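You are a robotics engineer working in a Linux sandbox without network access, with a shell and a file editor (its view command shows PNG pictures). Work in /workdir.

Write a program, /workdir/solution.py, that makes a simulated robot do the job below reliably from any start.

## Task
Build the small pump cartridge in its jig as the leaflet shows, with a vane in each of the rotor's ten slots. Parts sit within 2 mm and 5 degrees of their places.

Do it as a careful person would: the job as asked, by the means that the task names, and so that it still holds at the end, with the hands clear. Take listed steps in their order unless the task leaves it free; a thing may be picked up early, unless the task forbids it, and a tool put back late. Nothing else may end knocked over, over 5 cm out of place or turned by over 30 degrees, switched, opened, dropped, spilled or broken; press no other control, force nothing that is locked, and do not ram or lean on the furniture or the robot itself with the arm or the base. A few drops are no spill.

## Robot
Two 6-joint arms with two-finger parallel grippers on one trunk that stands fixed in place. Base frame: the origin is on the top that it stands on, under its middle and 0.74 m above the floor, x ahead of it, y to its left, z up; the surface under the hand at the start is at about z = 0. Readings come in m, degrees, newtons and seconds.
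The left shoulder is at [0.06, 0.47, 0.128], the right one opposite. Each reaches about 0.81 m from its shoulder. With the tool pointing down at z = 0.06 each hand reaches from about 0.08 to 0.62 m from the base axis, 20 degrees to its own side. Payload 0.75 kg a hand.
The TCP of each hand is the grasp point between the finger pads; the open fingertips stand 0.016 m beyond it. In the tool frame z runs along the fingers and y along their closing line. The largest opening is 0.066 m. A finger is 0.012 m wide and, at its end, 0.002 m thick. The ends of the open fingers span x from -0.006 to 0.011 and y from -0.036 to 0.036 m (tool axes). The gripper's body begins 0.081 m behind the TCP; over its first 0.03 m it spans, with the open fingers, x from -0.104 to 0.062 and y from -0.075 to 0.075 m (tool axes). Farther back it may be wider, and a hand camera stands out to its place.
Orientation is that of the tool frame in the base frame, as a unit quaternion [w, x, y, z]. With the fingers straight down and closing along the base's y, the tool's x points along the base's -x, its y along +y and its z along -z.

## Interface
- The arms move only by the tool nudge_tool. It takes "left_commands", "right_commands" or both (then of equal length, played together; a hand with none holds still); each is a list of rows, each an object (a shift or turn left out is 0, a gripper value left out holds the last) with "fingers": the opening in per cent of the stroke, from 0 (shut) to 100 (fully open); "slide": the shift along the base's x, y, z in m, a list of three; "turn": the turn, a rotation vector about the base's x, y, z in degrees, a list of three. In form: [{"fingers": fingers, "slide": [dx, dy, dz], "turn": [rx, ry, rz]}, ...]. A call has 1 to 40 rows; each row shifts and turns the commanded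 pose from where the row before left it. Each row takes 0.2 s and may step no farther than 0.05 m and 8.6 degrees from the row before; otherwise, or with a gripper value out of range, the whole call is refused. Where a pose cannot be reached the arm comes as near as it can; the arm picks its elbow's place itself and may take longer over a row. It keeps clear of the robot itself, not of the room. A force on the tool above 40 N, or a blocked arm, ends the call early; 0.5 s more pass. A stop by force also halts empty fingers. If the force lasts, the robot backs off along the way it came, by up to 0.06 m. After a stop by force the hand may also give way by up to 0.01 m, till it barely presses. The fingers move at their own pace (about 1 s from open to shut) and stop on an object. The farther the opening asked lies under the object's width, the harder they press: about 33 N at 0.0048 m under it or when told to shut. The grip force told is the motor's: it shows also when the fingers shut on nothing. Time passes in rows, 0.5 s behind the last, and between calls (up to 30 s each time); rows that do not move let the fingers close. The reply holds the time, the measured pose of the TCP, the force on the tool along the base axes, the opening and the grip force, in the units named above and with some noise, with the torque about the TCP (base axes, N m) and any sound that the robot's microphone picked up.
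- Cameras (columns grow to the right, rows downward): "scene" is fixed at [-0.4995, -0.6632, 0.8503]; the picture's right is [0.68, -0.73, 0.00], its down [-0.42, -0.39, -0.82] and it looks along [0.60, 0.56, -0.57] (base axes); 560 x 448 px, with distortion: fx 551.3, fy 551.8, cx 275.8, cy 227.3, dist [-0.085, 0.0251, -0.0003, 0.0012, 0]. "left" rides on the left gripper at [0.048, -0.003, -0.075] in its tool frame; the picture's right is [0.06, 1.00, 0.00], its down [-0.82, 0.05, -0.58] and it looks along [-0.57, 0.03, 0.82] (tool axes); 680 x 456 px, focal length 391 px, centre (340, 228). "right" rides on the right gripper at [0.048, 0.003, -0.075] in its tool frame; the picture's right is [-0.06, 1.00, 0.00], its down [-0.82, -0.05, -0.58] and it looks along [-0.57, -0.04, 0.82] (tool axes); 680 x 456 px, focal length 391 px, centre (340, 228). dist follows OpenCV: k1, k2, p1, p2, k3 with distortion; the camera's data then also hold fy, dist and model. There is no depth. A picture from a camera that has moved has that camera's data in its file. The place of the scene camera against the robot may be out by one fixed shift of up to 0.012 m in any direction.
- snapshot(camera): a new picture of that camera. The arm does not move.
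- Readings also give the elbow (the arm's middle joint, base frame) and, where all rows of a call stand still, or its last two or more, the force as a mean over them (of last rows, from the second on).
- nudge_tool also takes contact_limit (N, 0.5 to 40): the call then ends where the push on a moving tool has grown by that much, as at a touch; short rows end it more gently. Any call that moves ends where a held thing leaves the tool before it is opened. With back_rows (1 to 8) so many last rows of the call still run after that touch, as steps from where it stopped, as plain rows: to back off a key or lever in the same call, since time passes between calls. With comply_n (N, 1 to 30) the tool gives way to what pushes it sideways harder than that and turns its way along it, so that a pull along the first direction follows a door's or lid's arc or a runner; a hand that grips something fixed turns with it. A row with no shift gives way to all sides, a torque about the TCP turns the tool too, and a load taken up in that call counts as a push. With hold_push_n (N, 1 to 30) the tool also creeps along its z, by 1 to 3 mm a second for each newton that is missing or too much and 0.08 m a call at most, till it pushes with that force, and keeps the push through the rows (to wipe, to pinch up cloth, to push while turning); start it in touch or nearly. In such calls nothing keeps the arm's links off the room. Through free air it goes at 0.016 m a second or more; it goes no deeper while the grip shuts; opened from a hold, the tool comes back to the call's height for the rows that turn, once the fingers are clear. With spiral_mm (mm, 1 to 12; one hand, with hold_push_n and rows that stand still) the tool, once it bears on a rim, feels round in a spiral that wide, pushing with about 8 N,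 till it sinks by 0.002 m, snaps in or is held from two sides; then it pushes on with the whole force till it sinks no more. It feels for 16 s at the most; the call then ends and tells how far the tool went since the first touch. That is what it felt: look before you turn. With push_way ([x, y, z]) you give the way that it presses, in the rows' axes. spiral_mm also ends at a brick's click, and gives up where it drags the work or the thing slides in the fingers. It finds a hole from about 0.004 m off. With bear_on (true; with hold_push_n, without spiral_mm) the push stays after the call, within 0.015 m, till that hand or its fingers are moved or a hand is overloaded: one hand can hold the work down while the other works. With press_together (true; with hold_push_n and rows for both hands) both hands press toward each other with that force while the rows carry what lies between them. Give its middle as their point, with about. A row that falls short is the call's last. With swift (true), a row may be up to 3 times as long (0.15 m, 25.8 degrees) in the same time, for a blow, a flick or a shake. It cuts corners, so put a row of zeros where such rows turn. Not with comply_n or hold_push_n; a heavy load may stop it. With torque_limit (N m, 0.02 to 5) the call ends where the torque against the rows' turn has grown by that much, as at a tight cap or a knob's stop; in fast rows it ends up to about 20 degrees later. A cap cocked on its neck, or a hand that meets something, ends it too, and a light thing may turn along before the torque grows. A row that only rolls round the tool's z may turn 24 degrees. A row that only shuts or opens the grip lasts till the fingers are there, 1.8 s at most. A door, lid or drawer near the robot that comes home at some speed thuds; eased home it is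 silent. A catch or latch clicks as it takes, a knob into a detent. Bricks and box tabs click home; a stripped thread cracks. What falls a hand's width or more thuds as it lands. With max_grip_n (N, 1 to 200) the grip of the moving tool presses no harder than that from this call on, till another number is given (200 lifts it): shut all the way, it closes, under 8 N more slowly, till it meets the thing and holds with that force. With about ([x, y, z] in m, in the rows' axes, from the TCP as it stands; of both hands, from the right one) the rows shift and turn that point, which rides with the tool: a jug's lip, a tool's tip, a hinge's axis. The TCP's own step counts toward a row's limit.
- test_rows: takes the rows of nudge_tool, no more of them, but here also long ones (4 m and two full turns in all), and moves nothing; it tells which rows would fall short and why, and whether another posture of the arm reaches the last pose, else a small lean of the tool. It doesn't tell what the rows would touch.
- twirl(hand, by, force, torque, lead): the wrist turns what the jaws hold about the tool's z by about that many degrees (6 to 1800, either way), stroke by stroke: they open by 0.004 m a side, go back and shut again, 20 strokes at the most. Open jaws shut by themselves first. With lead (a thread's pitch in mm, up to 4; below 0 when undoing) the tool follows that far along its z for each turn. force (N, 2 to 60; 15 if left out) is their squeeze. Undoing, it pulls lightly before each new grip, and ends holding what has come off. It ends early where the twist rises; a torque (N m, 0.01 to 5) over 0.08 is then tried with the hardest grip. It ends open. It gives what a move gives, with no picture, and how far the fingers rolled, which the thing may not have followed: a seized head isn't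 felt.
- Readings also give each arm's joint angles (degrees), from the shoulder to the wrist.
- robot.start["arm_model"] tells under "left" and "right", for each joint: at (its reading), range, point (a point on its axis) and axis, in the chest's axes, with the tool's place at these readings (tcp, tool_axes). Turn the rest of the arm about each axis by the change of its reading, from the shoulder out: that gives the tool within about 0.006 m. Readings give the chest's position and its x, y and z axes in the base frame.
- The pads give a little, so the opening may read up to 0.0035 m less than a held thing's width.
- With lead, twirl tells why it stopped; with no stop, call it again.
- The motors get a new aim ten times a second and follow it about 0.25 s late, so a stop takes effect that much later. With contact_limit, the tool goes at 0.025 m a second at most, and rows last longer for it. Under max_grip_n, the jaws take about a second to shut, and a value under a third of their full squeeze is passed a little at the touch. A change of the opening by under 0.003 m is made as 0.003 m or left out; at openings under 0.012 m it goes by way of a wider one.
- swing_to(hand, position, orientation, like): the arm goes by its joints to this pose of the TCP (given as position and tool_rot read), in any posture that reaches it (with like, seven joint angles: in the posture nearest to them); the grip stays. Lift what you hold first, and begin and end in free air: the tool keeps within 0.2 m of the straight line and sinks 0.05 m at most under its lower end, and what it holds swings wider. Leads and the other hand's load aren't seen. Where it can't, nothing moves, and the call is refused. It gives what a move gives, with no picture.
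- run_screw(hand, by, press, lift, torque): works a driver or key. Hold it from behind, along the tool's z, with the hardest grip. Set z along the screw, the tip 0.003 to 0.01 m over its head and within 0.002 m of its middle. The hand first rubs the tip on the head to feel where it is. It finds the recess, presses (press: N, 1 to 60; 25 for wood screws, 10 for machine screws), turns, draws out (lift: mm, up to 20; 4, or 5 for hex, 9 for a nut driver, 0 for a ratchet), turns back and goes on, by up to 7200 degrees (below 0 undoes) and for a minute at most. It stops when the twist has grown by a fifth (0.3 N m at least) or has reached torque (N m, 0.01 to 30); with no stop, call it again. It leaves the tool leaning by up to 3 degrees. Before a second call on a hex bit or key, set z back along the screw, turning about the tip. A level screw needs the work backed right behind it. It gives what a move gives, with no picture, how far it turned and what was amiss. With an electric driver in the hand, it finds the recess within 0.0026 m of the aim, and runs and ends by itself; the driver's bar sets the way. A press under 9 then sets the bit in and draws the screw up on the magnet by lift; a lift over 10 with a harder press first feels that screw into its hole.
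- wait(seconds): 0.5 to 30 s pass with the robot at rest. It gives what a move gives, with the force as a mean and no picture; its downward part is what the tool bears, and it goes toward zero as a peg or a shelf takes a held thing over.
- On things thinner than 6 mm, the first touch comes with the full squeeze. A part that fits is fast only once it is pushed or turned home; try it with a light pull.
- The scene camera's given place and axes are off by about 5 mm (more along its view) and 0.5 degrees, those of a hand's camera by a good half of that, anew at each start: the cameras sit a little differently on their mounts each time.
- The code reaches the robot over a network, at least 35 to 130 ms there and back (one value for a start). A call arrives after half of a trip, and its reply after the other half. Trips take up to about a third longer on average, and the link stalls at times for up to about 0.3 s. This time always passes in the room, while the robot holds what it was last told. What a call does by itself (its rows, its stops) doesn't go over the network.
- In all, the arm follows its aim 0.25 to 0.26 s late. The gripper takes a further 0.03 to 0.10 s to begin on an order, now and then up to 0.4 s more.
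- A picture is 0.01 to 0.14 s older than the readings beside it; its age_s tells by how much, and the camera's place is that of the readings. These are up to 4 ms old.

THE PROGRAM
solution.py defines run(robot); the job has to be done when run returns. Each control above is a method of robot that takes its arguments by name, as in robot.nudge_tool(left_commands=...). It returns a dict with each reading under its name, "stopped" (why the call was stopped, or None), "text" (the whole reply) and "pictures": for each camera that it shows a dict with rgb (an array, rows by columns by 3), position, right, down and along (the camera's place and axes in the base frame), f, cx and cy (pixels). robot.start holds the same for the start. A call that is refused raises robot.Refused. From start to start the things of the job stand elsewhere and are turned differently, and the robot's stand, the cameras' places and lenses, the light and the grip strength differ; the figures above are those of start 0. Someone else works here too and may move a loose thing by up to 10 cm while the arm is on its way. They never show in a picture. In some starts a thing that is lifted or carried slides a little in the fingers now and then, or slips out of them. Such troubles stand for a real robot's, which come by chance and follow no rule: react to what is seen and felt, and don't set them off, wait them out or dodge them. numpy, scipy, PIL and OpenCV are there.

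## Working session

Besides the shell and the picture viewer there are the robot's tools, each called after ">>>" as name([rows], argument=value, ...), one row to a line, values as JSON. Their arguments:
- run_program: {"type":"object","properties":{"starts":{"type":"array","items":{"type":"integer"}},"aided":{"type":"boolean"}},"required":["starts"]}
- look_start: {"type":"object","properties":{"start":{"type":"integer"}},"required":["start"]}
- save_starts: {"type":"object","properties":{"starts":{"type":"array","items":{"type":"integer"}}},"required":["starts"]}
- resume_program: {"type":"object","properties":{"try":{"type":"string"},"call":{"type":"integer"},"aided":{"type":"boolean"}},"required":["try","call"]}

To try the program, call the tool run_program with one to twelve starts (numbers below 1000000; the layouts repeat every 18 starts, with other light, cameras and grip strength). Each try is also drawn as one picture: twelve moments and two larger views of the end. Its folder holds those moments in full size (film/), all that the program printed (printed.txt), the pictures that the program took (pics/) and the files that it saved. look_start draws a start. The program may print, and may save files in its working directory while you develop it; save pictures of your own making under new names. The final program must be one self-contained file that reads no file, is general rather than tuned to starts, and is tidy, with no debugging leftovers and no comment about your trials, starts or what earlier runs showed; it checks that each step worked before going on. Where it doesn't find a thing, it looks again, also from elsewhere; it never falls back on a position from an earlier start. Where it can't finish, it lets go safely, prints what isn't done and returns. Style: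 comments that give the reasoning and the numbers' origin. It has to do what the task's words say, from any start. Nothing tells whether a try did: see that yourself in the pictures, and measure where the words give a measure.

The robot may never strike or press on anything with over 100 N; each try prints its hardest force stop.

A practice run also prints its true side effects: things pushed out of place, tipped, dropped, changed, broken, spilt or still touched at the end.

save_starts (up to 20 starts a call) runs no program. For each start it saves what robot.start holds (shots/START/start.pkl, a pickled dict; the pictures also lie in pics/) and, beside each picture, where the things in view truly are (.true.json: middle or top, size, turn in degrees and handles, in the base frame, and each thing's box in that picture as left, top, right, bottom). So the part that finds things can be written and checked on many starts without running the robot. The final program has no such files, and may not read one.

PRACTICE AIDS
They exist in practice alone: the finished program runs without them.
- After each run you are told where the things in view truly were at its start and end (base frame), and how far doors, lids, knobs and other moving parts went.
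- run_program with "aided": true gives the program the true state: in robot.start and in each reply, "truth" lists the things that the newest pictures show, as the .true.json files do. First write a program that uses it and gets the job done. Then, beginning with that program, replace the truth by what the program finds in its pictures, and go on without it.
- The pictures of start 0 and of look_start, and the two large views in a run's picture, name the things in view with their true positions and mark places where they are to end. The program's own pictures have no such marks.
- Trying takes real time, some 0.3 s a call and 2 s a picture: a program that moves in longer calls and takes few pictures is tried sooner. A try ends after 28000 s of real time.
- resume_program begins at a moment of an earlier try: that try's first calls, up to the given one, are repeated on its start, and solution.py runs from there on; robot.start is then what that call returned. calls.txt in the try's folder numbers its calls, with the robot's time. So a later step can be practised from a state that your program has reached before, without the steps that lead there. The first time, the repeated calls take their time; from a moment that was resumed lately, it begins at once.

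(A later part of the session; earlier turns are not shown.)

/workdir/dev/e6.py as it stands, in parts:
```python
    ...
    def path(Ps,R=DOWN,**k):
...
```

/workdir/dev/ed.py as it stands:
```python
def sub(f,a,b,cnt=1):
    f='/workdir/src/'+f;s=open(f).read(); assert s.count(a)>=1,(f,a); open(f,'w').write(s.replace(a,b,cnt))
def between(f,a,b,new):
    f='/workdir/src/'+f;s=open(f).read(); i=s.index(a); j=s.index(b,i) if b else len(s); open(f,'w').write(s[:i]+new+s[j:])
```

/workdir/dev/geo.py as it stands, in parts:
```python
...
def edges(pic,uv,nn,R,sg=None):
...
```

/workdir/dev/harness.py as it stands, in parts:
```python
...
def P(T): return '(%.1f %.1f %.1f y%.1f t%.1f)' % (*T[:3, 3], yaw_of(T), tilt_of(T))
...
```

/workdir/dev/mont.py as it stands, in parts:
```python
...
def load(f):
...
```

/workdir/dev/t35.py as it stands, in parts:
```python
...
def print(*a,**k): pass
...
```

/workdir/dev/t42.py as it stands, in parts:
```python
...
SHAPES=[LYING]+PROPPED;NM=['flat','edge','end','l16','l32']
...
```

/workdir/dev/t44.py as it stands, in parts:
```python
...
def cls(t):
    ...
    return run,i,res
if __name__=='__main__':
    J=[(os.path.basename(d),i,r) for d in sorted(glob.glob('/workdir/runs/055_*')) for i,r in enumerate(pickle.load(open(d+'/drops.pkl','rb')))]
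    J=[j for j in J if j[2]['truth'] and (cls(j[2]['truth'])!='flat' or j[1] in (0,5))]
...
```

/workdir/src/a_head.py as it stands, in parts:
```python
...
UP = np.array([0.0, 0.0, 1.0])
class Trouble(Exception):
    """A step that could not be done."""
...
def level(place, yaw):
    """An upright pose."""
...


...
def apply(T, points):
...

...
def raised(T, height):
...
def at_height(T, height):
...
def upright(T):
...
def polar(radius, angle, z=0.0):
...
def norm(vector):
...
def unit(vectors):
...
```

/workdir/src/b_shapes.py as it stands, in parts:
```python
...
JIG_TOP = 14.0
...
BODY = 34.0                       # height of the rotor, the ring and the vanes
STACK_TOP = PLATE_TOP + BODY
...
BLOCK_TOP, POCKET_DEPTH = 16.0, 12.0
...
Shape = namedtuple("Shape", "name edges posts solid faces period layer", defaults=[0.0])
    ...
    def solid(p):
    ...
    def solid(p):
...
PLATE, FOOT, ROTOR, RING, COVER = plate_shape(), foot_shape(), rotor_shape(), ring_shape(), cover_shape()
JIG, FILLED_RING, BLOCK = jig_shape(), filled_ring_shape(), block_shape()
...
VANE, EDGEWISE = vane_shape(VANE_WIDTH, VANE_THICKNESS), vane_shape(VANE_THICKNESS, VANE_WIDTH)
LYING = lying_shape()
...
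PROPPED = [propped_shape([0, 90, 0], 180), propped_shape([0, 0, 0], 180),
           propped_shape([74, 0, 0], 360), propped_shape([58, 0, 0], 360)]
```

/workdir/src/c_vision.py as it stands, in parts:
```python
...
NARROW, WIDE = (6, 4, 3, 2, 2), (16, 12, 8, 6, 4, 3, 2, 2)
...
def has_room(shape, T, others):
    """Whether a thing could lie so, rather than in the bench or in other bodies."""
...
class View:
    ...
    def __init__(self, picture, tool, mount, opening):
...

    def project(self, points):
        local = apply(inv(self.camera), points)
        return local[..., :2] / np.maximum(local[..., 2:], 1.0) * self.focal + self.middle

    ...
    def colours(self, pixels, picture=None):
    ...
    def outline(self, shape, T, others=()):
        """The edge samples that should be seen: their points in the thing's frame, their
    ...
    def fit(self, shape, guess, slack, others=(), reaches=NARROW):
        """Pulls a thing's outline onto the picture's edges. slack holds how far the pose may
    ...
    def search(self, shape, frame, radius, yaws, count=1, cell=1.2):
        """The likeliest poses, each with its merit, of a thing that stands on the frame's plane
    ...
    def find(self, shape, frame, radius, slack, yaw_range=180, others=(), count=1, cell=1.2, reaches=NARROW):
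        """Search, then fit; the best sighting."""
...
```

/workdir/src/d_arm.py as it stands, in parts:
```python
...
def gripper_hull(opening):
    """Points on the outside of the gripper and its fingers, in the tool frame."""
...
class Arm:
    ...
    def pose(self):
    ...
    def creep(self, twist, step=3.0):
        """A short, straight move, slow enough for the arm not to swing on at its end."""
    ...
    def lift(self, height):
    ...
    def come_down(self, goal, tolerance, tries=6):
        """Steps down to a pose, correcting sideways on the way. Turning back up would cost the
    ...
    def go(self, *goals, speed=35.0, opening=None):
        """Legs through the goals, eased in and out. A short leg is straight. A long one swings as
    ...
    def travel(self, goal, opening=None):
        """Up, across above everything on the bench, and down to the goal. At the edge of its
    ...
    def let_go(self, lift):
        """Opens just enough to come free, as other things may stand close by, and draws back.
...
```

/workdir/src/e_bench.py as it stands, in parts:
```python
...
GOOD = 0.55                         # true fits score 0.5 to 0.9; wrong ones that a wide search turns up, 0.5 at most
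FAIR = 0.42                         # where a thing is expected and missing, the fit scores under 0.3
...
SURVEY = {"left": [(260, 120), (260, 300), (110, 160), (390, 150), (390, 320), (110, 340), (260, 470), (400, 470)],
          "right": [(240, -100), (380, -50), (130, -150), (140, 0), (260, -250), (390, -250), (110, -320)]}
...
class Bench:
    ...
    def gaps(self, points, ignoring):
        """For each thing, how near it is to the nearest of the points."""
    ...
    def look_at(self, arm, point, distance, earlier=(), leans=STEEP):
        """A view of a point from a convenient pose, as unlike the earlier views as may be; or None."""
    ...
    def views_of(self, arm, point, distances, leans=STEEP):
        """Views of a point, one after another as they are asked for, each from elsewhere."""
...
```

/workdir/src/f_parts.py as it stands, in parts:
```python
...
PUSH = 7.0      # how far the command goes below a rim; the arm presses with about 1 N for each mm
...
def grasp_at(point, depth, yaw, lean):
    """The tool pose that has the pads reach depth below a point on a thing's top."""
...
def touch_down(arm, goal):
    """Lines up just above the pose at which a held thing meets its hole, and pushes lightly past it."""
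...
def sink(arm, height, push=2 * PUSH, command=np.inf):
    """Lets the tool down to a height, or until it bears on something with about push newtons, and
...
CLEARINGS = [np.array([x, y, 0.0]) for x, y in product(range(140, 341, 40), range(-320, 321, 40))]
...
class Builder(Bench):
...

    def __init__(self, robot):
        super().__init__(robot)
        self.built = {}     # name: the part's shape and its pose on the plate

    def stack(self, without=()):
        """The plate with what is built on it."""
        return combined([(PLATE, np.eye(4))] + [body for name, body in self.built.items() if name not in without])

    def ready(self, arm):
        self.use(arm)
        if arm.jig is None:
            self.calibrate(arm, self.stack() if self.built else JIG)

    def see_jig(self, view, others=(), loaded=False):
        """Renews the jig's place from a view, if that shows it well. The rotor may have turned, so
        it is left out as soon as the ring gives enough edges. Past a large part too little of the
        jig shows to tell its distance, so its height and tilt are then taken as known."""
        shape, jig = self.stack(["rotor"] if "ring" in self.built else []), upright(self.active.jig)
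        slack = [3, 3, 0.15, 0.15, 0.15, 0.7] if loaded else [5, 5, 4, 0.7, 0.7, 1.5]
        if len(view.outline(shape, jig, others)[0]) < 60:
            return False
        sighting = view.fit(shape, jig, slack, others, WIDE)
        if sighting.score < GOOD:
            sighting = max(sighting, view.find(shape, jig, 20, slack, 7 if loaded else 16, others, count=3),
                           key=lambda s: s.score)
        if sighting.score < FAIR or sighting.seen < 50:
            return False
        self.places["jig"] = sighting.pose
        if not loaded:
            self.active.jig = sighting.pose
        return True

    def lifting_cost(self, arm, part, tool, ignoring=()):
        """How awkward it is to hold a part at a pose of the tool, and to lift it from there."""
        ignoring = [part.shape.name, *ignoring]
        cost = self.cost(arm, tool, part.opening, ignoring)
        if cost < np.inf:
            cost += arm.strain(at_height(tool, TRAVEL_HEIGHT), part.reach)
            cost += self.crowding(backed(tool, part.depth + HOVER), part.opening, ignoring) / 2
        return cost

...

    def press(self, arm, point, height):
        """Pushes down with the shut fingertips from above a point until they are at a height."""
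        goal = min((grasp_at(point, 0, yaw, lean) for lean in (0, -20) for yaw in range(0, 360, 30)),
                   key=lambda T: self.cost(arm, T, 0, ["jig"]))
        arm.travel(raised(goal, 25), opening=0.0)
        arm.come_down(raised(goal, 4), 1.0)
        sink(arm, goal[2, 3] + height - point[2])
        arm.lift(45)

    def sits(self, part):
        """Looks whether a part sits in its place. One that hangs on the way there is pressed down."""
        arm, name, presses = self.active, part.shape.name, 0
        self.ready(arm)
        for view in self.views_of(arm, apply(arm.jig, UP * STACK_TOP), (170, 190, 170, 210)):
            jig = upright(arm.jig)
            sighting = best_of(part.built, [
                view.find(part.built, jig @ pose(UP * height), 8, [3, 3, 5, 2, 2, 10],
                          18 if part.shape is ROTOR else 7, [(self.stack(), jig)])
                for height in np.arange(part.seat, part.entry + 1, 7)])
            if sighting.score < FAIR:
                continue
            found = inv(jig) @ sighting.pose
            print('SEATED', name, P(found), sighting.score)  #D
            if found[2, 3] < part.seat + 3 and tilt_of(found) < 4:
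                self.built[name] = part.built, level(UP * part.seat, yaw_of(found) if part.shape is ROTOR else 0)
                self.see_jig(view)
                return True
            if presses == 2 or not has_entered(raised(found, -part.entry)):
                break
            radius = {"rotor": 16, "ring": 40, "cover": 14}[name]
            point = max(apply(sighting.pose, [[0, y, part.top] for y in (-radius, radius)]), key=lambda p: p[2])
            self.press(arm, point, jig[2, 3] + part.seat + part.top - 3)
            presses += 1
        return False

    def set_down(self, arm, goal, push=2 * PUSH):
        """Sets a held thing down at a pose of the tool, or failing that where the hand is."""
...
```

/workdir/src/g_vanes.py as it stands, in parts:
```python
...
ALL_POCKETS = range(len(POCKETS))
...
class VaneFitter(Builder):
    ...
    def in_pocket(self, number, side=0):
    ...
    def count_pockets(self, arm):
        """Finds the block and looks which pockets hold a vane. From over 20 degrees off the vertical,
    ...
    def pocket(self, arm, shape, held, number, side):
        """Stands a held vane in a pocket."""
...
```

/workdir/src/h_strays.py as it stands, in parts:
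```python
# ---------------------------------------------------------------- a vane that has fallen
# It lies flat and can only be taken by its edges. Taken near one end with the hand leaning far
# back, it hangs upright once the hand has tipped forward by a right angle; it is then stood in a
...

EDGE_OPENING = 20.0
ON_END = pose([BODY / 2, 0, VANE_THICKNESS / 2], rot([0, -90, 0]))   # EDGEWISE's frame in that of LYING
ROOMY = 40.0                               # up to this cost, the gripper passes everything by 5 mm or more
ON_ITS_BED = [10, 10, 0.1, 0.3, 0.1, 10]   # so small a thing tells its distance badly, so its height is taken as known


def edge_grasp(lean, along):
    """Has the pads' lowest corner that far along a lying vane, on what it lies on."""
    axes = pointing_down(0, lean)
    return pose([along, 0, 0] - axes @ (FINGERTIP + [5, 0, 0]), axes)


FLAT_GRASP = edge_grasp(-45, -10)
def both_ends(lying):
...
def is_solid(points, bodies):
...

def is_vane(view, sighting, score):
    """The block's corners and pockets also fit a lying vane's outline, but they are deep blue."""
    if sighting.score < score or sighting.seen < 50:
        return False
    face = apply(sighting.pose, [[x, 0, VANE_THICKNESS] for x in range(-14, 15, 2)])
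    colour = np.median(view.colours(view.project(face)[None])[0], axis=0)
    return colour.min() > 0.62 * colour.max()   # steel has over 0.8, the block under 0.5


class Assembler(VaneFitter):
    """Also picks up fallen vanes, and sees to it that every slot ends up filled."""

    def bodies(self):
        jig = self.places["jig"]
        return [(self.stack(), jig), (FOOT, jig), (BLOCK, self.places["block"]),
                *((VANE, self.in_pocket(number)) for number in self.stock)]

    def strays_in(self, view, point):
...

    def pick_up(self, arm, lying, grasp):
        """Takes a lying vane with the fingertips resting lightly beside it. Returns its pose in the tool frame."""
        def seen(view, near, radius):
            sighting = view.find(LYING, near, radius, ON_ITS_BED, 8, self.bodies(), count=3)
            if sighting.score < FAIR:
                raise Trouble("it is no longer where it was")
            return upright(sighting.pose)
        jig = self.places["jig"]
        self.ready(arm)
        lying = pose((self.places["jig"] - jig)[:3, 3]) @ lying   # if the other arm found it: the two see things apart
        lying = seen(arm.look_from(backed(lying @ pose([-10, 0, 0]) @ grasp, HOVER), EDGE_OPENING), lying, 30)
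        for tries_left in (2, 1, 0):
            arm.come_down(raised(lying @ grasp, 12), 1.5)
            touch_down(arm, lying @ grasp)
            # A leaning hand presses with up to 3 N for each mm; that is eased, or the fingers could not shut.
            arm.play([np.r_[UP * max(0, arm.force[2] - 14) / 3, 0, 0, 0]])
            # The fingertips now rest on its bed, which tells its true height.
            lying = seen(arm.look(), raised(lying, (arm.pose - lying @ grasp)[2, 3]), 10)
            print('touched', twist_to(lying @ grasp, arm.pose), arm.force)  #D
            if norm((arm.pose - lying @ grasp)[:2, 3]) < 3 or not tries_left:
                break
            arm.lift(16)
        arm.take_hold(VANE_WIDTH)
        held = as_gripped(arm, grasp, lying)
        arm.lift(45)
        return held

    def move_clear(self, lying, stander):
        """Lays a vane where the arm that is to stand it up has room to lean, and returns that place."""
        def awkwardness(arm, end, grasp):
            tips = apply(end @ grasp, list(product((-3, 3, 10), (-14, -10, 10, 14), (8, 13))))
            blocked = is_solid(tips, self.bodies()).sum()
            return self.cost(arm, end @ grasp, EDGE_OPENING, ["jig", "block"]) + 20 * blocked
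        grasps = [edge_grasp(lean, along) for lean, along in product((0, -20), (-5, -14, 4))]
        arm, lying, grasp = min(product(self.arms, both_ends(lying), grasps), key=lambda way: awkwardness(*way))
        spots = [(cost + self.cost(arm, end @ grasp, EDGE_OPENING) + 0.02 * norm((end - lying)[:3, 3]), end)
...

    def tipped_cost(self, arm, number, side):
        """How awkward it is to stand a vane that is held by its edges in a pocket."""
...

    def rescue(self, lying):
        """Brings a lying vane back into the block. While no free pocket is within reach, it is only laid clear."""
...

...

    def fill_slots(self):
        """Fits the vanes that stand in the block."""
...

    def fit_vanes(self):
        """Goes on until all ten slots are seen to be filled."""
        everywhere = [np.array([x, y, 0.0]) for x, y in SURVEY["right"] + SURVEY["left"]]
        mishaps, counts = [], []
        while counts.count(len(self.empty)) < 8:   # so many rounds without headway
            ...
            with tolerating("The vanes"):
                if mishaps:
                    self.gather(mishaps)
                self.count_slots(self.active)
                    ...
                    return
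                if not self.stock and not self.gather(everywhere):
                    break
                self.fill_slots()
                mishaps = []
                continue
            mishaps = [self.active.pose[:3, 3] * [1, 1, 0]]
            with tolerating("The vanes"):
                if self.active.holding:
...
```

```bash
cd /workdir
cat > dev/e.py <<'E'
from ed import *
between('f_parts.py','    def press(self','    def sits(','''    def poise(self, arm, point, hindrance=lambda tool: 0):
        """Brings the shut fingertips just above a point, and returns the pose in which they touch it."""
        goal = min((grasp_at(point, 0, yaw, lean) for lean in (0, -20) for yaw in range(0, 360, 30)),
                   key=lambda T: self.cost(arm, T, 0, ["jig"]) + hindrance(T))
        arm.travel(raised(goal, 25), opening=0.0)
        arm.come_down(raised(goal, 4), 1.0)
        return goal

    def press(self, arm, point, height):
        """Pushes down from above a point until the fingertips are at a height."""
        sink(arm, self.poise(arm, point)[2, 3] + height - point[2])
        arm.lift(45)

''')
sub('c_vision.py','''    def project(self, points):''','''    def without_rims(self, shapes, bodies):
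        """The same view, blind within 5 pixels of the outer edges of those bodies that have one of the shapes."""
        view = copy.copy(self)
        view.free = self.free.copy()
        for shape, T in bodies:
            if shape.name in shapes:
                T = self.fit(shape, T, [5, 5, 3, 0.5, 0.5, 3], bodies, WIDE).pose
                points, pixels, _, _ = self.outline(shape, T, bodies)
                for pixel in pixels[~shape.solid(points * [1.1, 1.1, 0] + UP)]:
                    cv2.circle(view.free, np.round(pixel).astype(int).tolist(), 5, 0, -1)
        return view

    def project(self, points):'''.replace('(self, shapes, bodies)','(self, names, bodies)').replace('in shapes:','in names:').replace('of those bodies that have one of the shapes','of the bodies with these names'))
between('h_strays.py','# It lies flat and can only','EDGE_OPENING =','''# Lying flat, it can only be taken by its edges. Taken near one end with the hand leaning far
# back, it hangs upright once the hand has tipped forward by a right angle; it is then stood in a
# pocket. Where there is no room for leaning, it is first taken from above and laid somewhere clear.
# If it does not lie flat, or so near a wall that no finger fits between, it is dragged first.

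''')
between('h_strays.py','ON_ITS_BED =','\n\ndef edge_grasp','''ON_ITS_BED = [10, 10, 0.1, 0.3, 0.1, 10]   # so small a thing tells its distance badly, so its height is taken as known
ON_A_PROP = [10, 10, 0.5, 3, 3, 10]
DRAG = 22.0                                # gets a leaning vane off the block's edge, and leaves room for a finger
''')
between('h_strays.py','def is_vane','class Assembler','''def is_vane(view, shape, sighting, score):
    """The block's corners and pockets also fit a vane's outline, but they are deep blue."""
    if sighting.score < score or sighting.seen < 50:
        return False
    inside = apply(sighting.pose, (shape.edges[:, :3] + shape.edges[:, :3].mean(0)) / 2)
    colour = np.median(view.colours(view.project(inside)[None])[0], axis=0)
    # Steel has over 0.8 and the block under 0.5; an upright face that mirrors the block lies between.
    return colour.min() > (0.62 if shape is LYING else 0.5) * colour.max()


''')
between('h_strays.py','    def bodies(self):','    def pick_up(','''    def __init__(self, robot):
        super().__init__(robot)
        # Where to look for a fallen vane, the likeliest first.
        self.leads = [np.array([x, y, 0.0]) for x, y in SURVEY["right"] + SURVEY["left"]]

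    def bodies(self):
        jig = self.places["jig"]
        return [(self.stack(), jig), (FOOT, jig), (BLOCK, self.places["block"]),
                *((VANE, self.in_pocket(number)) for number in self.stock)]

    def blocked(self, tool, opening=EDGE_OPENING):
        """A cost for the gripper's running into the jig or the block, with 2 mm to spare at its tips."""
        tips = list(product((-3, 3, 10), np.outer((-1, 1), (opening / 2, opening / 2 + 4)).flat, (8, 13)))
        return 20 * is_solid(apply(raised(tool, 1.5), np.vstack([tips, gripper_hull(opening)])), self.bodies()).sum()

    def strays_in(self, views, point, shapes):
        """What looks like a vane in all the views, on the stack, the jig's foot, the block or the
        bench: its shape and pose, the likeliest first."""
        jig, block, others = upright(self.places["jig"]), upright(self.places["block"]), self.bodies()
        bench, found = level((*point[:2], jig[2, 3]), 0), []
        beds = (raised(jig, STACK_TOP), 46), (raised(jig, JIG_TOP), 80), (raised(block, BLOCK_TOP), 80), (bench, 170)
        for view, shape, (bed, radius) in product(views, shapes, beds):
            slack, step, count, cell = (ON_ITS_BED, 6, 4, 1.0) if shape is LYING else (ON_A_PROP, 9, 8, 1.3)
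            for _, guess in view.search(shape, bed, radius, np.arange(0, shape.period, step), count, cell):
                if (bed is bench or is_solid(apply(guess, -2 * UP), others)) and has_room(shape, guess, others):
                    sightings = [other.find(shape, guess, 5, slack, 8, others, cell=1.0) for other in views]
                    if all(is_vane(other, shape, sighting, FAIR) for other, sighting in zip(views, sightings)):
                        found.append((min(s.score for s in sightings), shape, upright(sightings[0].pose)))
        return [stray[1:] for stray in sorted(found, key=lambda stray: -stray[0])]

    def find_stray(self, points):
        """The shape and pose of a vane near one of the points, or None. So small an outline also fits
        on other things, so it has to show again in a close view from elsewhere. A propped one is little
        more than a line: it also has to show in both the first views, and away from straight rims."""
        for point in points:
            arm = min(self.arms, key=lambda arm: norm((point - arm.chain.shoulder)[:2]) - 150 * (arm is self.active))
            self.ready(arm)
            views = list(self.views_of(arm, point, (220, 250)))
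            rimless = [view.without_rims(("foot", "block"), self.bodies()) for view in views]
            for witnesses, shapes in [([view], [LYING]) for view in views] + [(rimless, PROPPED)]:
                for shape, place in self.strays_in(witnesses, point, shapes)[:2]:
                    close = self.look_at(arm, apply(place, UP * shape.faces[-1] / 2), 160, witnesses)
                    if close is not None:
                        slack = ON_ITS_BED if shape is LYING else ON_A_PROP
                        sighting = close.find(shape, place, 8, slack, 8, self.bodies())
                        print('STRAY?', ([LYING] + PROPPED).index(shape) if shape is LYING else [s is shape for s in PROPPED].index(True) + 1, P(sighting.pose), sighting.score)  #D
                        if is_vane(close, shape, sighting, GOOD):
                            return shape, upright(sighting.pose)
        return None

    def drag(self, shape, place):
        """Draws a vane along under the shut fingertips, to where it has the most room and stays on its
        bed. A propped one is drawn across its faces, which lays it flat. Returns where to look for it."""
        def hindrance(way):
            room = [way * share + (x, y, 4) for share in (0.5, 1) for x in range(-20, 21, 5) for y in range(-14, 15, 4)]
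            return (is_solid(apply(place, room), self.bodies()).sum()
                    - 4 * is_solid(apply(place, way - 2 * UP), self.bodies()))
        arm = self.active
        way = min((polar(DRAG, angle) for angle in range(90, 450, 45 if shape is LYING else 180)), key=hindrance)
        top = max(z for z in np.arange(0, BODY, 0.5) if shape.solid(UP * z))
        print('DRAG', arm.side, P(place), way, top, hindrance(way))  #D
        # Starting a little short, fingertips that miss a narrow top still push it over.
        goal = self.poise(arm, apply(place, UP * top - 2 * unit(way)), lambda tool: self.blocked(tool, 0))
        touch_down(arm, goal)
        arm.creep(np.r_[place[:3, :3] @ way, 0, 0, 0], step=2)
        arm.lift(45)
        return apply(place, way)

''')
between('h_strays.py','    def move_clear(','    def tipped_cost','''    def leaning_cost(self, arm, end):
        """How awkward it is to take a lying vane in such a way that it can be stood up."""
        cost = self.cost(arm, end @ FLAT_GRASP)
        return cost + self.blocked(end @ FLAT_GRASP) if cost < ROOMY else cost

    def move_clear(self, lying, stander):
        """Brings a vane towards a place where the arm that is to stand it up has room to lean.
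        Returns where to look for it."""
        def awkwardness(arm, end, grasp):
            return self.cost(arm, end @ grasp, EDGE_OPENING, ["jig", "block"]) + self.blocked(end @ grasp)
        grasps = [edge_grasp(lean, along) for lean, along in product((0, -20), (-5, -12, 4))]
        arm, lying, grasp = min(product(self.arms, both_ends(lying), grasps), key=lambda way: awkwardness(*way))
        if self.blocked(lying @ grasp):
            return self.drag(LYING, lying)
        # 65 mm keep the vane and the fingertips clear of the jig's foot and the block's corners too.
        clearings = [point + UP * self.places["jig"][2, 3] for point in CLEARINGS if min(self.gaps([point], ())) > 65]
        spots = [(cost + self.cost(arm, end @ grasp, EDGE_OPENING) + 0.02 * norm((end - lying)[:3, 3]), end)
                 for spot in starmap(level, product(clearings, range(0, 360, 45)))
                 for cost in [self.leaning_cost(stander, spot)] if cost < ROOMY / 2 for end in both_ends(spot)]
        cost, spot = min(spots, key=lambda pair: pair[0], default=(np.inf, None))
        if cost > ROOMY:
            raise Trouble("there is no clear place for it within reach")
        print('CLEAR', arm.side, P(spot), cost, awkwardness(arm, lying, grasp))  #D
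        self.pick_up(arm, lying, grasp)
        self.set_down(arm, at_height(spot, arm.jig[2, 3]) @ grasp, PUSH)
        arm.let_go(40)
        return spot[:3, 3]

''')
between('h_strays.py','    def rescue(','    def fill_slots','''    def rescue(self, shape, place):
        """Brings a fallen vane back into the block, step by step. That is easier once the block is
        empty, so till then it is left wherever it lies lower than the hand has to go."""
        for _ in range(6):
            self.leads.insert(0, place[:3, 3] * [1, 1, 0])
            if self.stock and (place - self.places["jig"])[2, 3] + shape.faces[-1] < 30:
                return
            arm, number, side = min(product(self.arms, set(ALL_POCKETS) - self.stock, (-90, 90)),
                                    key=lambda way: self.tipped_cost(*way))
            end = min(both_ends(place), key=lambda end: self.leaning_cost(arm, end))
            print('RESCUE', arm.side, shape is LYING, P(end), self.leaning_cost(arm, end), number, side, self.tipped_cost(arm, number, side))  #D
            if shape is LYING and not self.stock and self.leaning_cost(arm, end) < ROOMY:
                self.pocket(arm, EDGEWISE, self.pick_up(arm, end, FLAT_GRASP) @ ON_END, number, side)
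                return
            self.leads[0] = (self.move_clear(place, arm) if shape is LYING else self.drag(shape, place)) * [1, 1, 0]
            stray = self.find_stray(self.leads[:1])
            if stray is None:
                raise Trouble("it is not where it was put")
            shape, place = stray
        raise Trouble("it cannot be got hold of")

    def gather(self, points):
        """Counts the pockets anew. If a vane is missing, looks for it round the points and sees
        to it. Returns False if it stays missing."""
        self.count_pockets(self.active)
        if len(self.stock) >= len(self.empty):
            return True
        stray = self.find_stray(points)
        if stray is not None:
            self.rescue(*stray)
        return stray is not None

''')
sub('h_strays.py','''        everywhere = [np.array([x, y, 0.0]) for x, y in SURVEY["right"] + SURVEY["left"]]
        mishaps, counts = [], []''','''        mishap, counts = False, []''')
sub('h_strays.py','''                if mishaps:
                    self.gather(mishaps)''','''                if mishap:
                    self.gather(self.leads[:1])''')
sub('h_strays.py','self.gather(everywhere)','self.gather(self.leads)')
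sub('h_strays.py','''                mishaps = []
''','''                mishap = False
''')
sub('h_strays.py','''            mishaps = [self.active.pose[:3, 3] * [1, 1, 0]]
''','''            mishap = True
            self.leads.insert(0, self.active.pose[:3, 3] * [1, 1, 0])
''')
E
cd dev; python3 e.py; sed -i "s/print('STRAY?', .*#D/print('STRAY?', [s is shape for s in [LYING] + PROPPED].index(True), P(sighting.pose), sighting.score)  #D/" ../src/h_strays.py; cat > t47.py <<'E'
from t44 import *
def job(a):
    run,i,r=a;b=cell(r);V=[view(run,n) for n,T in r['views']];t=time.time();point=r['point'];jig=r['places']['jig']
    off=jig[:3,3]-np.array([round((jig[0,3]-20)/50)*50+20,round(jig[1,3]/50)*50,0])
    rim=[v.without_rims(("foot","block"),b.bodies()) for v in V[:2]];out=[]
    for w,shapes in [([v],[LYING]) for v in V[:2]]+[(rim,PROPPED)]:
        L=b.strays_in(w,point,shapes);o=[]
        for rank,(shape,place) in enumerate(L):
            d=norm((apply(place,shape.edges[:,:3].mean(0))-off-np.array(r['truth']['centre'])*1000)*[1,1,.5])
            if d<16:
                c=[V[k].find(shape,place,8,ON_ITS_BED if shape is LYING else ON_A_PROP,8,b.bodies()) for k in (2,3)]
                o.append('%d:%s %.2f%s %.2f%s'%(rank,NM[[s is shape for s in SHAPES].index(True)],c[0].score,'+-'[not is_vane(V[2],shape,c[0],GOOD)],c[1].score,'+-'[not is_vane(V[3],shape,c[1],GOOD)]))
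        out.append('(%d) '%len(L)+(o[0] if o else '-'))
    return '%s %s %d | %s | %.0fs'%(cls(r['truth']),run[9:],r['views'][0][0],' | '.join(out),time.time()-t)
if __name__=='__main__':
    J=[(os.path.basename(d),i,r) for d in sorted(glob.glob('/workdir/runs/055_*')) for i,r in enumerate(pickle.load(open(d+'/drops.pkl','rb')))]
    J=[j for j in J if j[2]['truth'] and len(j[2]['views'])==4 and (cls(j[2]['truth'])!='flat' or j[1] in (0,))]
    with mp.Pool(2) as p:
        for l in p.imap(job,J): print(l,flush=True)
E
export OMP_NUM_THREADS=1 OPENBLAS_NUM_THREADS=1; timeout 570 python3 t47.py
```

```text
flat 0 40 | (2) 1:flat 0.68+ 0.59+ | (1) 0:flat 0.72+ 0.59+ | (3) 0:l16 0.66+ 0.46- | 23s
end 0 48 | (1) - | (1) - | (4) - | 16s
end 0 74 | (2) - | (2) - | (11) - | 18s
flat 12 41 | (2) 0:flat 0.80+ 0.78+ | (1) 0:flat 0.81+ 0.78+ | (5) 0:l16 0.52- 0.65+ | 22s
end 12 46 | (1) - | (0) - | (1) 0:end 0.62+ 0.68+ | 19s
edge 12 61 | (1) - | (3) - | (11) 0:edge 0.44- 0.39- | 16s
lean 12 76 | (5) - | (4) - | (17) 14:end 0.64+ 0.29- | 16s
flat 13 40 | (1) 0:flat 0.78+ 0.70+ | (3) 0:flat 0.78+ 0.70+ | (3) 0:l16 0.57+ 0.52- | 17s
edge 13 83 | (3) - | (3) - | (7) - | 15s
flat 15 40 | (1) 0:flat 0.63+ 0.79+ | (1) 0:flat 0.63+ 0.79+ | (5) 1:l16 0.48- 0.41- | 20s
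edge 15 45 | (1) - | (0) - | (0) - | 21s
end 15 83 | (3) - | (3) - | (7) 6:end 0.55+ 0.36- | 17s
flat 2 34 | (1) 0:flat 0.84+ 0.82+ | (1) 0:flat 0.84+ 0.82+ | (2) 0:l32 0.68+ 0.57+ | 21s
lean 2 44 | (2) 1:flat 0.62+ 0.32- | (2) - | (4) 1:l32 0.59+ 0.65+ | 22s
end 2 54 | (4) - | (3) - | (10) 2:end 0.65+ 0.52- | 22s
lean 2 74 | (3) - | (0) - | (5) 0:l16 0.54- 0.72+ | 16s
flat 5 34 | (1) 0:flat 0.82+ 0.77+ | (1) 0:flat 0.82+ 0.77+ | (2) 0:l16 0.59+ 0.60+ | 19s
edge 5 50 | (2) - | (2) - | (5) 2:edge 0.64+ 0.67+ | 17s
flat 7 38 | (2) 0:flat 0.68+ 0.66+ | (1) 0:flat 0.67+ 0.78+ | (1) - | 23s
edge 7 58 | (5) - | (2) - | (2) 1:l32 0.40- 0.43- | 22s
end 7 71 | (3) - | (0) - | (9) 1:end 0.70+ 0.66+ | 21s
flat 9 44 | (2) 0:flat 0.82+ 0.77+ | (3) 0:flat 0.82+ 0.77+ | (6) 0:l16 0.75+ 0.59+ | 24s
```

```bash
cd /workdir && ls && wc -l src/*.py old/solution_053.py && cat dev/build.sh && cat src/h_strays.py
```

```text
dev
old
pics
runs
shots
solution.py
src
start0
   130 src/a_head.py
   219 src/b_shapes.py
   226 src/c_vision.py
   330 src/d_arm.py
   146 src/e_bench.py
   410 src/f_parts.py
   333 src/g_vanes.py
   247 src/h_strays.py
    23 src/i_run.py
  1955 old/solution_053.py
  4019 total
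#!/bin/sh
# build.sh            -> final program;  build.sh dev [extra.py] -> with the harness
cd /workdir
if [ "$1" = dev ]; then shift; cat src/*.py dev/harness.py "$@" > solution.py; else cat src/*.py | grep -v '#D$' > solution.py; fi
python3 -c "compile(open('solution.py').read(),'s','exec')"


# ---------------------------------------------------------------- a vane that has fallen
# Lying flat, it can only be taken by its edges. Taken near one end with the hand leaning far
# back, it hangs upright once the hand has tipped forward by a right angle; it is then stood in a
# pocket. Where there is no room for leaning, it is first taken from above and laid somewhere clear.
# If it does not lie flat, or so near a wall that no finger fits between, it is dragged first.

EDGE_OPENING = 20.0
ON_END = pose([BODY / 2, 0, VANE_THICKNESS / 2], rot([0, -90, 0]))   # EDGEWISE's frame in that of LYING
ROOMY = 40.0                               # up to this cost, the gripper passes everything by 5 mm or more
ON_ITS_BED = [10, 10, 0.1, 0.3, 0.1, 10]   # so small a thing tells its distance badly, so its height is taken as known
ON_A_PROP = [10, 10, 0.5, 3, 3, 10]
DRAG = 22.0                                # gets a leaning vane off the block's edge, and leaves room for a finger


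def edge_grasp(lean, along):
    """Has the pads' lowest corner that far along a lying vane, on what it lies on."""
    axes = pointing_down(0, lean)
    return pose([along, 0, 0] - axes @ (FINGERTIP + [5, 0, 0]), axes)


FLAT_GRASP = edge_grasp(-45, -10)


def both_ends(lying):
    return lying, lying @ level((0, 0, 0), 180)


def is_solid(points, bodies):
    return np.any([shape.solid(apply(inv(T), points)) for shape, T in bodies], axis=0)


def is_vane(view, shape, sighting, score):
    """The block's corners and pockets also fit a vane's outline, but they are deep blue."""
    if sighting.score < score or sighting.seen < 50:
        return False
    inside = apply(sighting.pose, (shape.edges[:, :3] + shape.edges[:, :3].mean(0)) / 2)
    colour = np.median(view.colours(view.project(inside)[None])[0], axis=0)
    # Steel has over 0.8 and the block under 0.5; an upright face that mirrors the block lies between.
    return colour.min() > (0.62 if shape is LYING else 0.5) * colour.max()


class Assembler(VaneFitter):
    """Also picks up fallen vanes, and sees to it that every slot ends up filled."""

    def __init__(self, robot):
        super().__init__(robot)
        # Where to look for a fallen vane, the likeliest first.
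        self.leads = [np.array([x, y, 0.0]) for x, y in SURVEY["right"] + SURVEY["left"]]

    def bodies(self):
        jig = self.places["jig"]
        return [(self.stack(), jig), (FOOT, jig), (BLOCK, self.places["block"]),
                *((VANE, self.in_pocket(number)) for number in self.stock)]

    def blocked(self, tool, opening=EDGE_OPENING):
        """A cost for the gripper's running into the jig or the block, with 2 mm to spare at its tips."""
        tips = list(product((-3, 3, 10), np.outer((-1, 1), (opening / 2, opening / 2 + 4)).flat, (8, 13)))
        return 20 * is_solid(apply(raised(tool, 1.5), np.vstack([tips, gripper_hull(opening)])), self.bodies()).sum()

    def strays_in(self, views, point, shapes):
        """What looks like a vane in all the views, on the stack, the jig's foot, the block or the
        bench: its shape and pose, the likeliest first."""
        jig, block, others = upright(self.places["jig"]), upright(self.places["block"]), self.bodies()
        bench, found = level((*point[:2], jig[2, 3]), 0), []
        beds = (raised(jig, STACK_TOP), 46), (raised(jig, JIG_TOP), 80), (raised(block, BLOCK_TOP), 80), (bench, 170)
        for view, shape, (bed, radius) in product(views, shapes, beds):
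            slack, step, count, cell = (ON_ITS_BED, 6, 4, 1.0) if shape is LYING else (ON_A_PROP, 9, 8, 1.3)
            for _, guess in view.search(shape, bed, radius, np.arange(0, shape.period, step), count, cell):
                if (bed is bench or is_solid(apply(guess, -2 * UP), others)) and has_room(shape, guess, others):
                    sightings = [other.find(shape, guess, 5, slack, 8, others, cell=1.0) for other in views]
                    if all(is_vane(other, shape, sighting, FAIR) for other, sighting in zip(views, sightings)):
                        found.append((min(s.score for s in sightings), shape, upright(sightings[0].pose)))
        return [stray[1:] for stray in sorted(found, key=lambda stray: -stray[0])]

    def find_stray(self, points):
        """The shape and pose of a vane near one of the points, or None. So small an outline also fits
        on other things, so it has to show again in a close view from elsewhere. A propped one is little
        more than a line: it also has to show in both the first views, and away from straight rims."""
        for point in points:
            arm = min(self.arms, key=lambda arm: norm((point - arm.chain.shoulder)[:2]) - 150 * (arm is self.active))
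            self.ready(arm)
            views = list(self.views_of(arm, point, (220, 250)))
            rimless = [view.without_rims(("foot", "block"), self.bodies()) for view in views]
            for witnesses, shapes in [([view], [LYING]) for view in views] + [(rimless, PROPPED)]:
                for shape, place in self.strays_in(witnesses, point, shapes)[:2]:
                    close = self.look_at(arm, apply(place, UP * shape.faces[-1] / 2), 160, witnesses)
                    if close is not None:
                        slack = ON_ITS_BED if shape is LYING else ON_A_PROP
                        sighting = close.find(shape, place, 8, slack, 8, self.bodies())
                        print('STRAY?', [s is shape for s in [LYING] + PROPPED].index(True), P(sighting.pose), sighting.score)  #D
                        if is_vane(close, shape, sighting, GOOD):
                            return shape, upright(sighting.pose)
        return None

    def drag(self, shape, place):
        """Draws a vane along under the shut fingertips, to where it has the most room and stays on its
        bed. A propped one is drawn across its faces, which lays it flat. Returns where to look for it."""
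        def hindrance(way):
            room = [way * share + (x, y, 4) for share in (0.5, 1) for x in range(-20, 21, 5) for y in range(-14, 15, 4)]
            return (is_solid(apply(place, room), self.bodies()).sum()
                    - 4 * is_solid(apply(place, way - 2 * UP), self.bodies()))
        arm = self.active
        way = min((polar(DRAG, angle) for angle in range(90, 450, 45 if shape is LYING else 180)), key=hindrance)
        top = max(z for z in np.arange(0, BODY, 0.5) if shape.solid(UP * z))
        print('DRAG', arm.side, P(place), way, top, hindrance(way))  #D
        # Starting a little short, fingertips that miss a narrow top still push it over.
        goal = self.poise(arm, apply(place, UP * top - 2 * unit(way)), lambda tool: self.blocked(tool, 0))
        touch_down(arm, goal)
        arm.creep(np.r_[place[:3, :3] @ way, 0, 0, 0], step=2)
        arm.lift(45)
        return apply(place, way)

    def pick_up(self, arm, lying, grasp):
        """Takes a lying vane with the fingertips resting lightly beside it. Returns its pose in the tool frame."""
        def seen(view, near, radius):
            sighting = view.find(LYING, near, radius, ON_ITS_BED, 8, self.bodies(), count=3)
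            if sighting.score < FAIR:
                raise Trouble("it is no longer where it was")
            return upright(sighting.pose)
        jig = self.places["jig"]
        self.ready(arm)
        lying = pose((self.places["jig"] - jig)[:3, 3]) @ lying   # if the other arm found it: the two see things apart
        lying = seen(arm.look_from(backed(lying @ pose([-10, 0, 0]) @ grasp, HOVER), EDGE_OPENING), lying, 30)
        for tries_left in (2, 1, 0):
            arm.come_down(raised(lying @ grasp, 12), 1.5)
            touch_down(arm, lying @ grasp)
            # A leaning hand presses with up to 3 N for each mm; that is eased, or the fingers could not shut.
            arm.play([np.r_[UP * max(0, arm.force[2] - 14) / 3, 0, 0, 0]])
            # The fingertips now rest on its bed, which tells its true height.
            lying = seen(arm.look(), raised(lying, (arm.pose - lying @ grasp)[2, 3]), 10)
            print('touched', twist_to(lying @ grasp, arm.pose), arm.force)  #D
            if norm((arm.pose - lying @ grasp)[:2, 3]) < 3 or not tries_left:
                break
            arm.lift(16)
        arm.take_hold(VANE_WIDTH)
        held = as_gripped(arm, grasp, lying)
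        arm.lift(45)
        return held

    def leaning_cost(self, arm, end):
        """How awkward it is to take a lying vane in such a way that it can be stood up."""
        cost = self.cost(arm, end @ FLAT_GRASP)
        return cost + self.blocked(end @ FLAT_GRASP) if cost < ROOMY else cost

    def move_clear(self, lying, stander):
        """Brings a vane towards a place where the arm that is to stand it up has room to lean.
        Returns where to look for it."""
        def awkwardness(arm, end, grasp):
            return self.cost(arm, end @ grasp, EDGE_OPENING, ["jig", "block"]) + self.blocked(end @ grasp)
        grasps = [edge_grasp(lean, along) for lean, along in product((0, -20), (-5, -12, 4))]
        arm, lying, grasp = min(product(self.arms, both_ends(lying), grasps), key=lambda way: awkwardness(*way))
        if self.blocked(lying @ grasp):
            return self.drag(LYING, lying)
        # 65 mm keep the vane and the fingertips clear of the jig's foot and the block's corners too.
        clearings = [point + UP * self.places["jig"][2, 3] for point in CLEARINGS if min(self.gaps([point], ())) > 65]
        spots = [(cost + self.cost(arm, end @ grasp, EDGE_OPENING) + 0.02 * norm((end - lying)[:3, 3]), end)
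                 for spot in starmap(level, product(clearings, range(0, 360, 45)))
                 for cost in [self.leaning_cost(stander, spot)] if cost < ROOMY / 2 for end in both_ends(spot)]
        cost, spot = min(spots, key=lambda pair: pair[0], default=(np.inf, None))
        if cost > ROOMY:
            raise Trouble("there is no clear place for it within reach")
        print('CLEAR', arm.side, P(spot), cost, awkwardness(arm, lying, grasp))  #D
        self.pick_up(arm, lying, grasp)
        self.set_down(arm, at_height(spot, arm.jig[2, 3]) @ grasp, PUSH)
        arm.let_go(40)
        return spot[:3, 3]

    def tipped_cost(self, arm, number, side):
        """How awkward it is to stand a vane that is held by its edges in a pocket."""
        goal = self.in_pocket(number, side) @ inv(ON_END) @ FLAT_GRASP
        return self.cost(arm, goal, EDGE_OPENING, ["block"]) + arm.strain(raised(goal, 50))

    def rescue(self, shape, place):
        """Brings a fallen vane back into the block, step by step. That is easier once the block is
        empty, so till then it is left wherever it lies lower than the hand has to go."""
        for _ in range(6):
            self.leads.insert(0, place[:3, 3] * [1, 1, 0])
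            if self.stock and (place - self.places["jig"])[2, 3] + shape.faces[-1] < 30:
                return
            arm, number, side = min(product(self.arms, set(ALL_POCKETS) - self.stock, (-90, 90)),
                                    key=lambda way: self.tipped_cost(*way))
            end = min(both_ends(place), key=lambda end: self.leaning_cost(arm, end))
            print('RESCUE', arm.side, shape is LYING, P(end), self.leaning_cost(arm, end), number, side, self.tipped_cost(arm, number, side))  #D
            if shape is LYING and not self.stock and self.leaning_cost(arm, end) < ROOMY:
                self.pocket(arm, EDGEWISE, self.pick_up(arm, end, FLAT_GRASP) @ ON_END, number, side)
                return
            self.leads[0] = (self.move_clear(place, arm) if shape is LYING else self.drag(shape, place)) * [1, 1, 0]
            stray = self.find_stray(self.leads[:1])
            if stray is None:
                raise Trouble("it is not where it was put")
            shape, place = stray
        raise Trouble("it cannot be got hold of")

    def gather(self, points):
        """Counts the pockets anew. If a vane is missing, looks for it round the points and sees
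        to it. Returns False if it stays missing."""
        self.count_pockets(self.active)
        if len(self.stock) >= len(self.empty):
            return True
        stray = self.find_stray(points)
        if stray is not None:
            self.rescue(*stray)
        return stray is not None

    def fill_slots(self):
        """Fits the vanes that stand in the block."""
        station = self.choose_station()
        for _ in range(2):   # the arms see things a little apart, so the choice is made again with the arm's own view
            arm = station.arm
            self.ready(arm)
            self.count_pockets(arm)
            station = self.choose_station()
            print('STATION', station.arm.side, station[1:])  #D
            if station.arm is arm:
                break
        self.ready(station.arm)
        while self.empty and self.stock:
            if station.costs[list(self.stock)].min() > AWKWARD and self.relay(station):
                return
            self.fit_vane(station.arm, self.choose_move(station))

    def fit_vanes(self):
        """Goes on until all ten slots are seen to be filled."""
        mishap, counts = False, []
        while counts.count(len(self.empty)) < 8:   # so many rounds without headway
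            counts.append(len(self.empty))
            with tolerating("The vanes"):
                if mishap:
                    self.gather(self.leads[:1])
                self.count_slots(self.active)
                print('EMPTY', len(self.empty))  #D
                if not self.empty:
                    return
                if not self.stock and not self.gather(self.leads):
                    break
                self.fill_slots()
                mishap = False
                continue
            mishap = True
            self.leads.insert(0, self.active.pose[:3, 3] * [1, 1, 0])
            with tolerating("The vanes"):
                if self.active.holding:
                    sink(self.active, self.active.pose[2, 3] - 20, PUSH)
                self.active.let_go(40)
        raise Trouble(f"{len(self.empty)} of the slots could not be filled")
```

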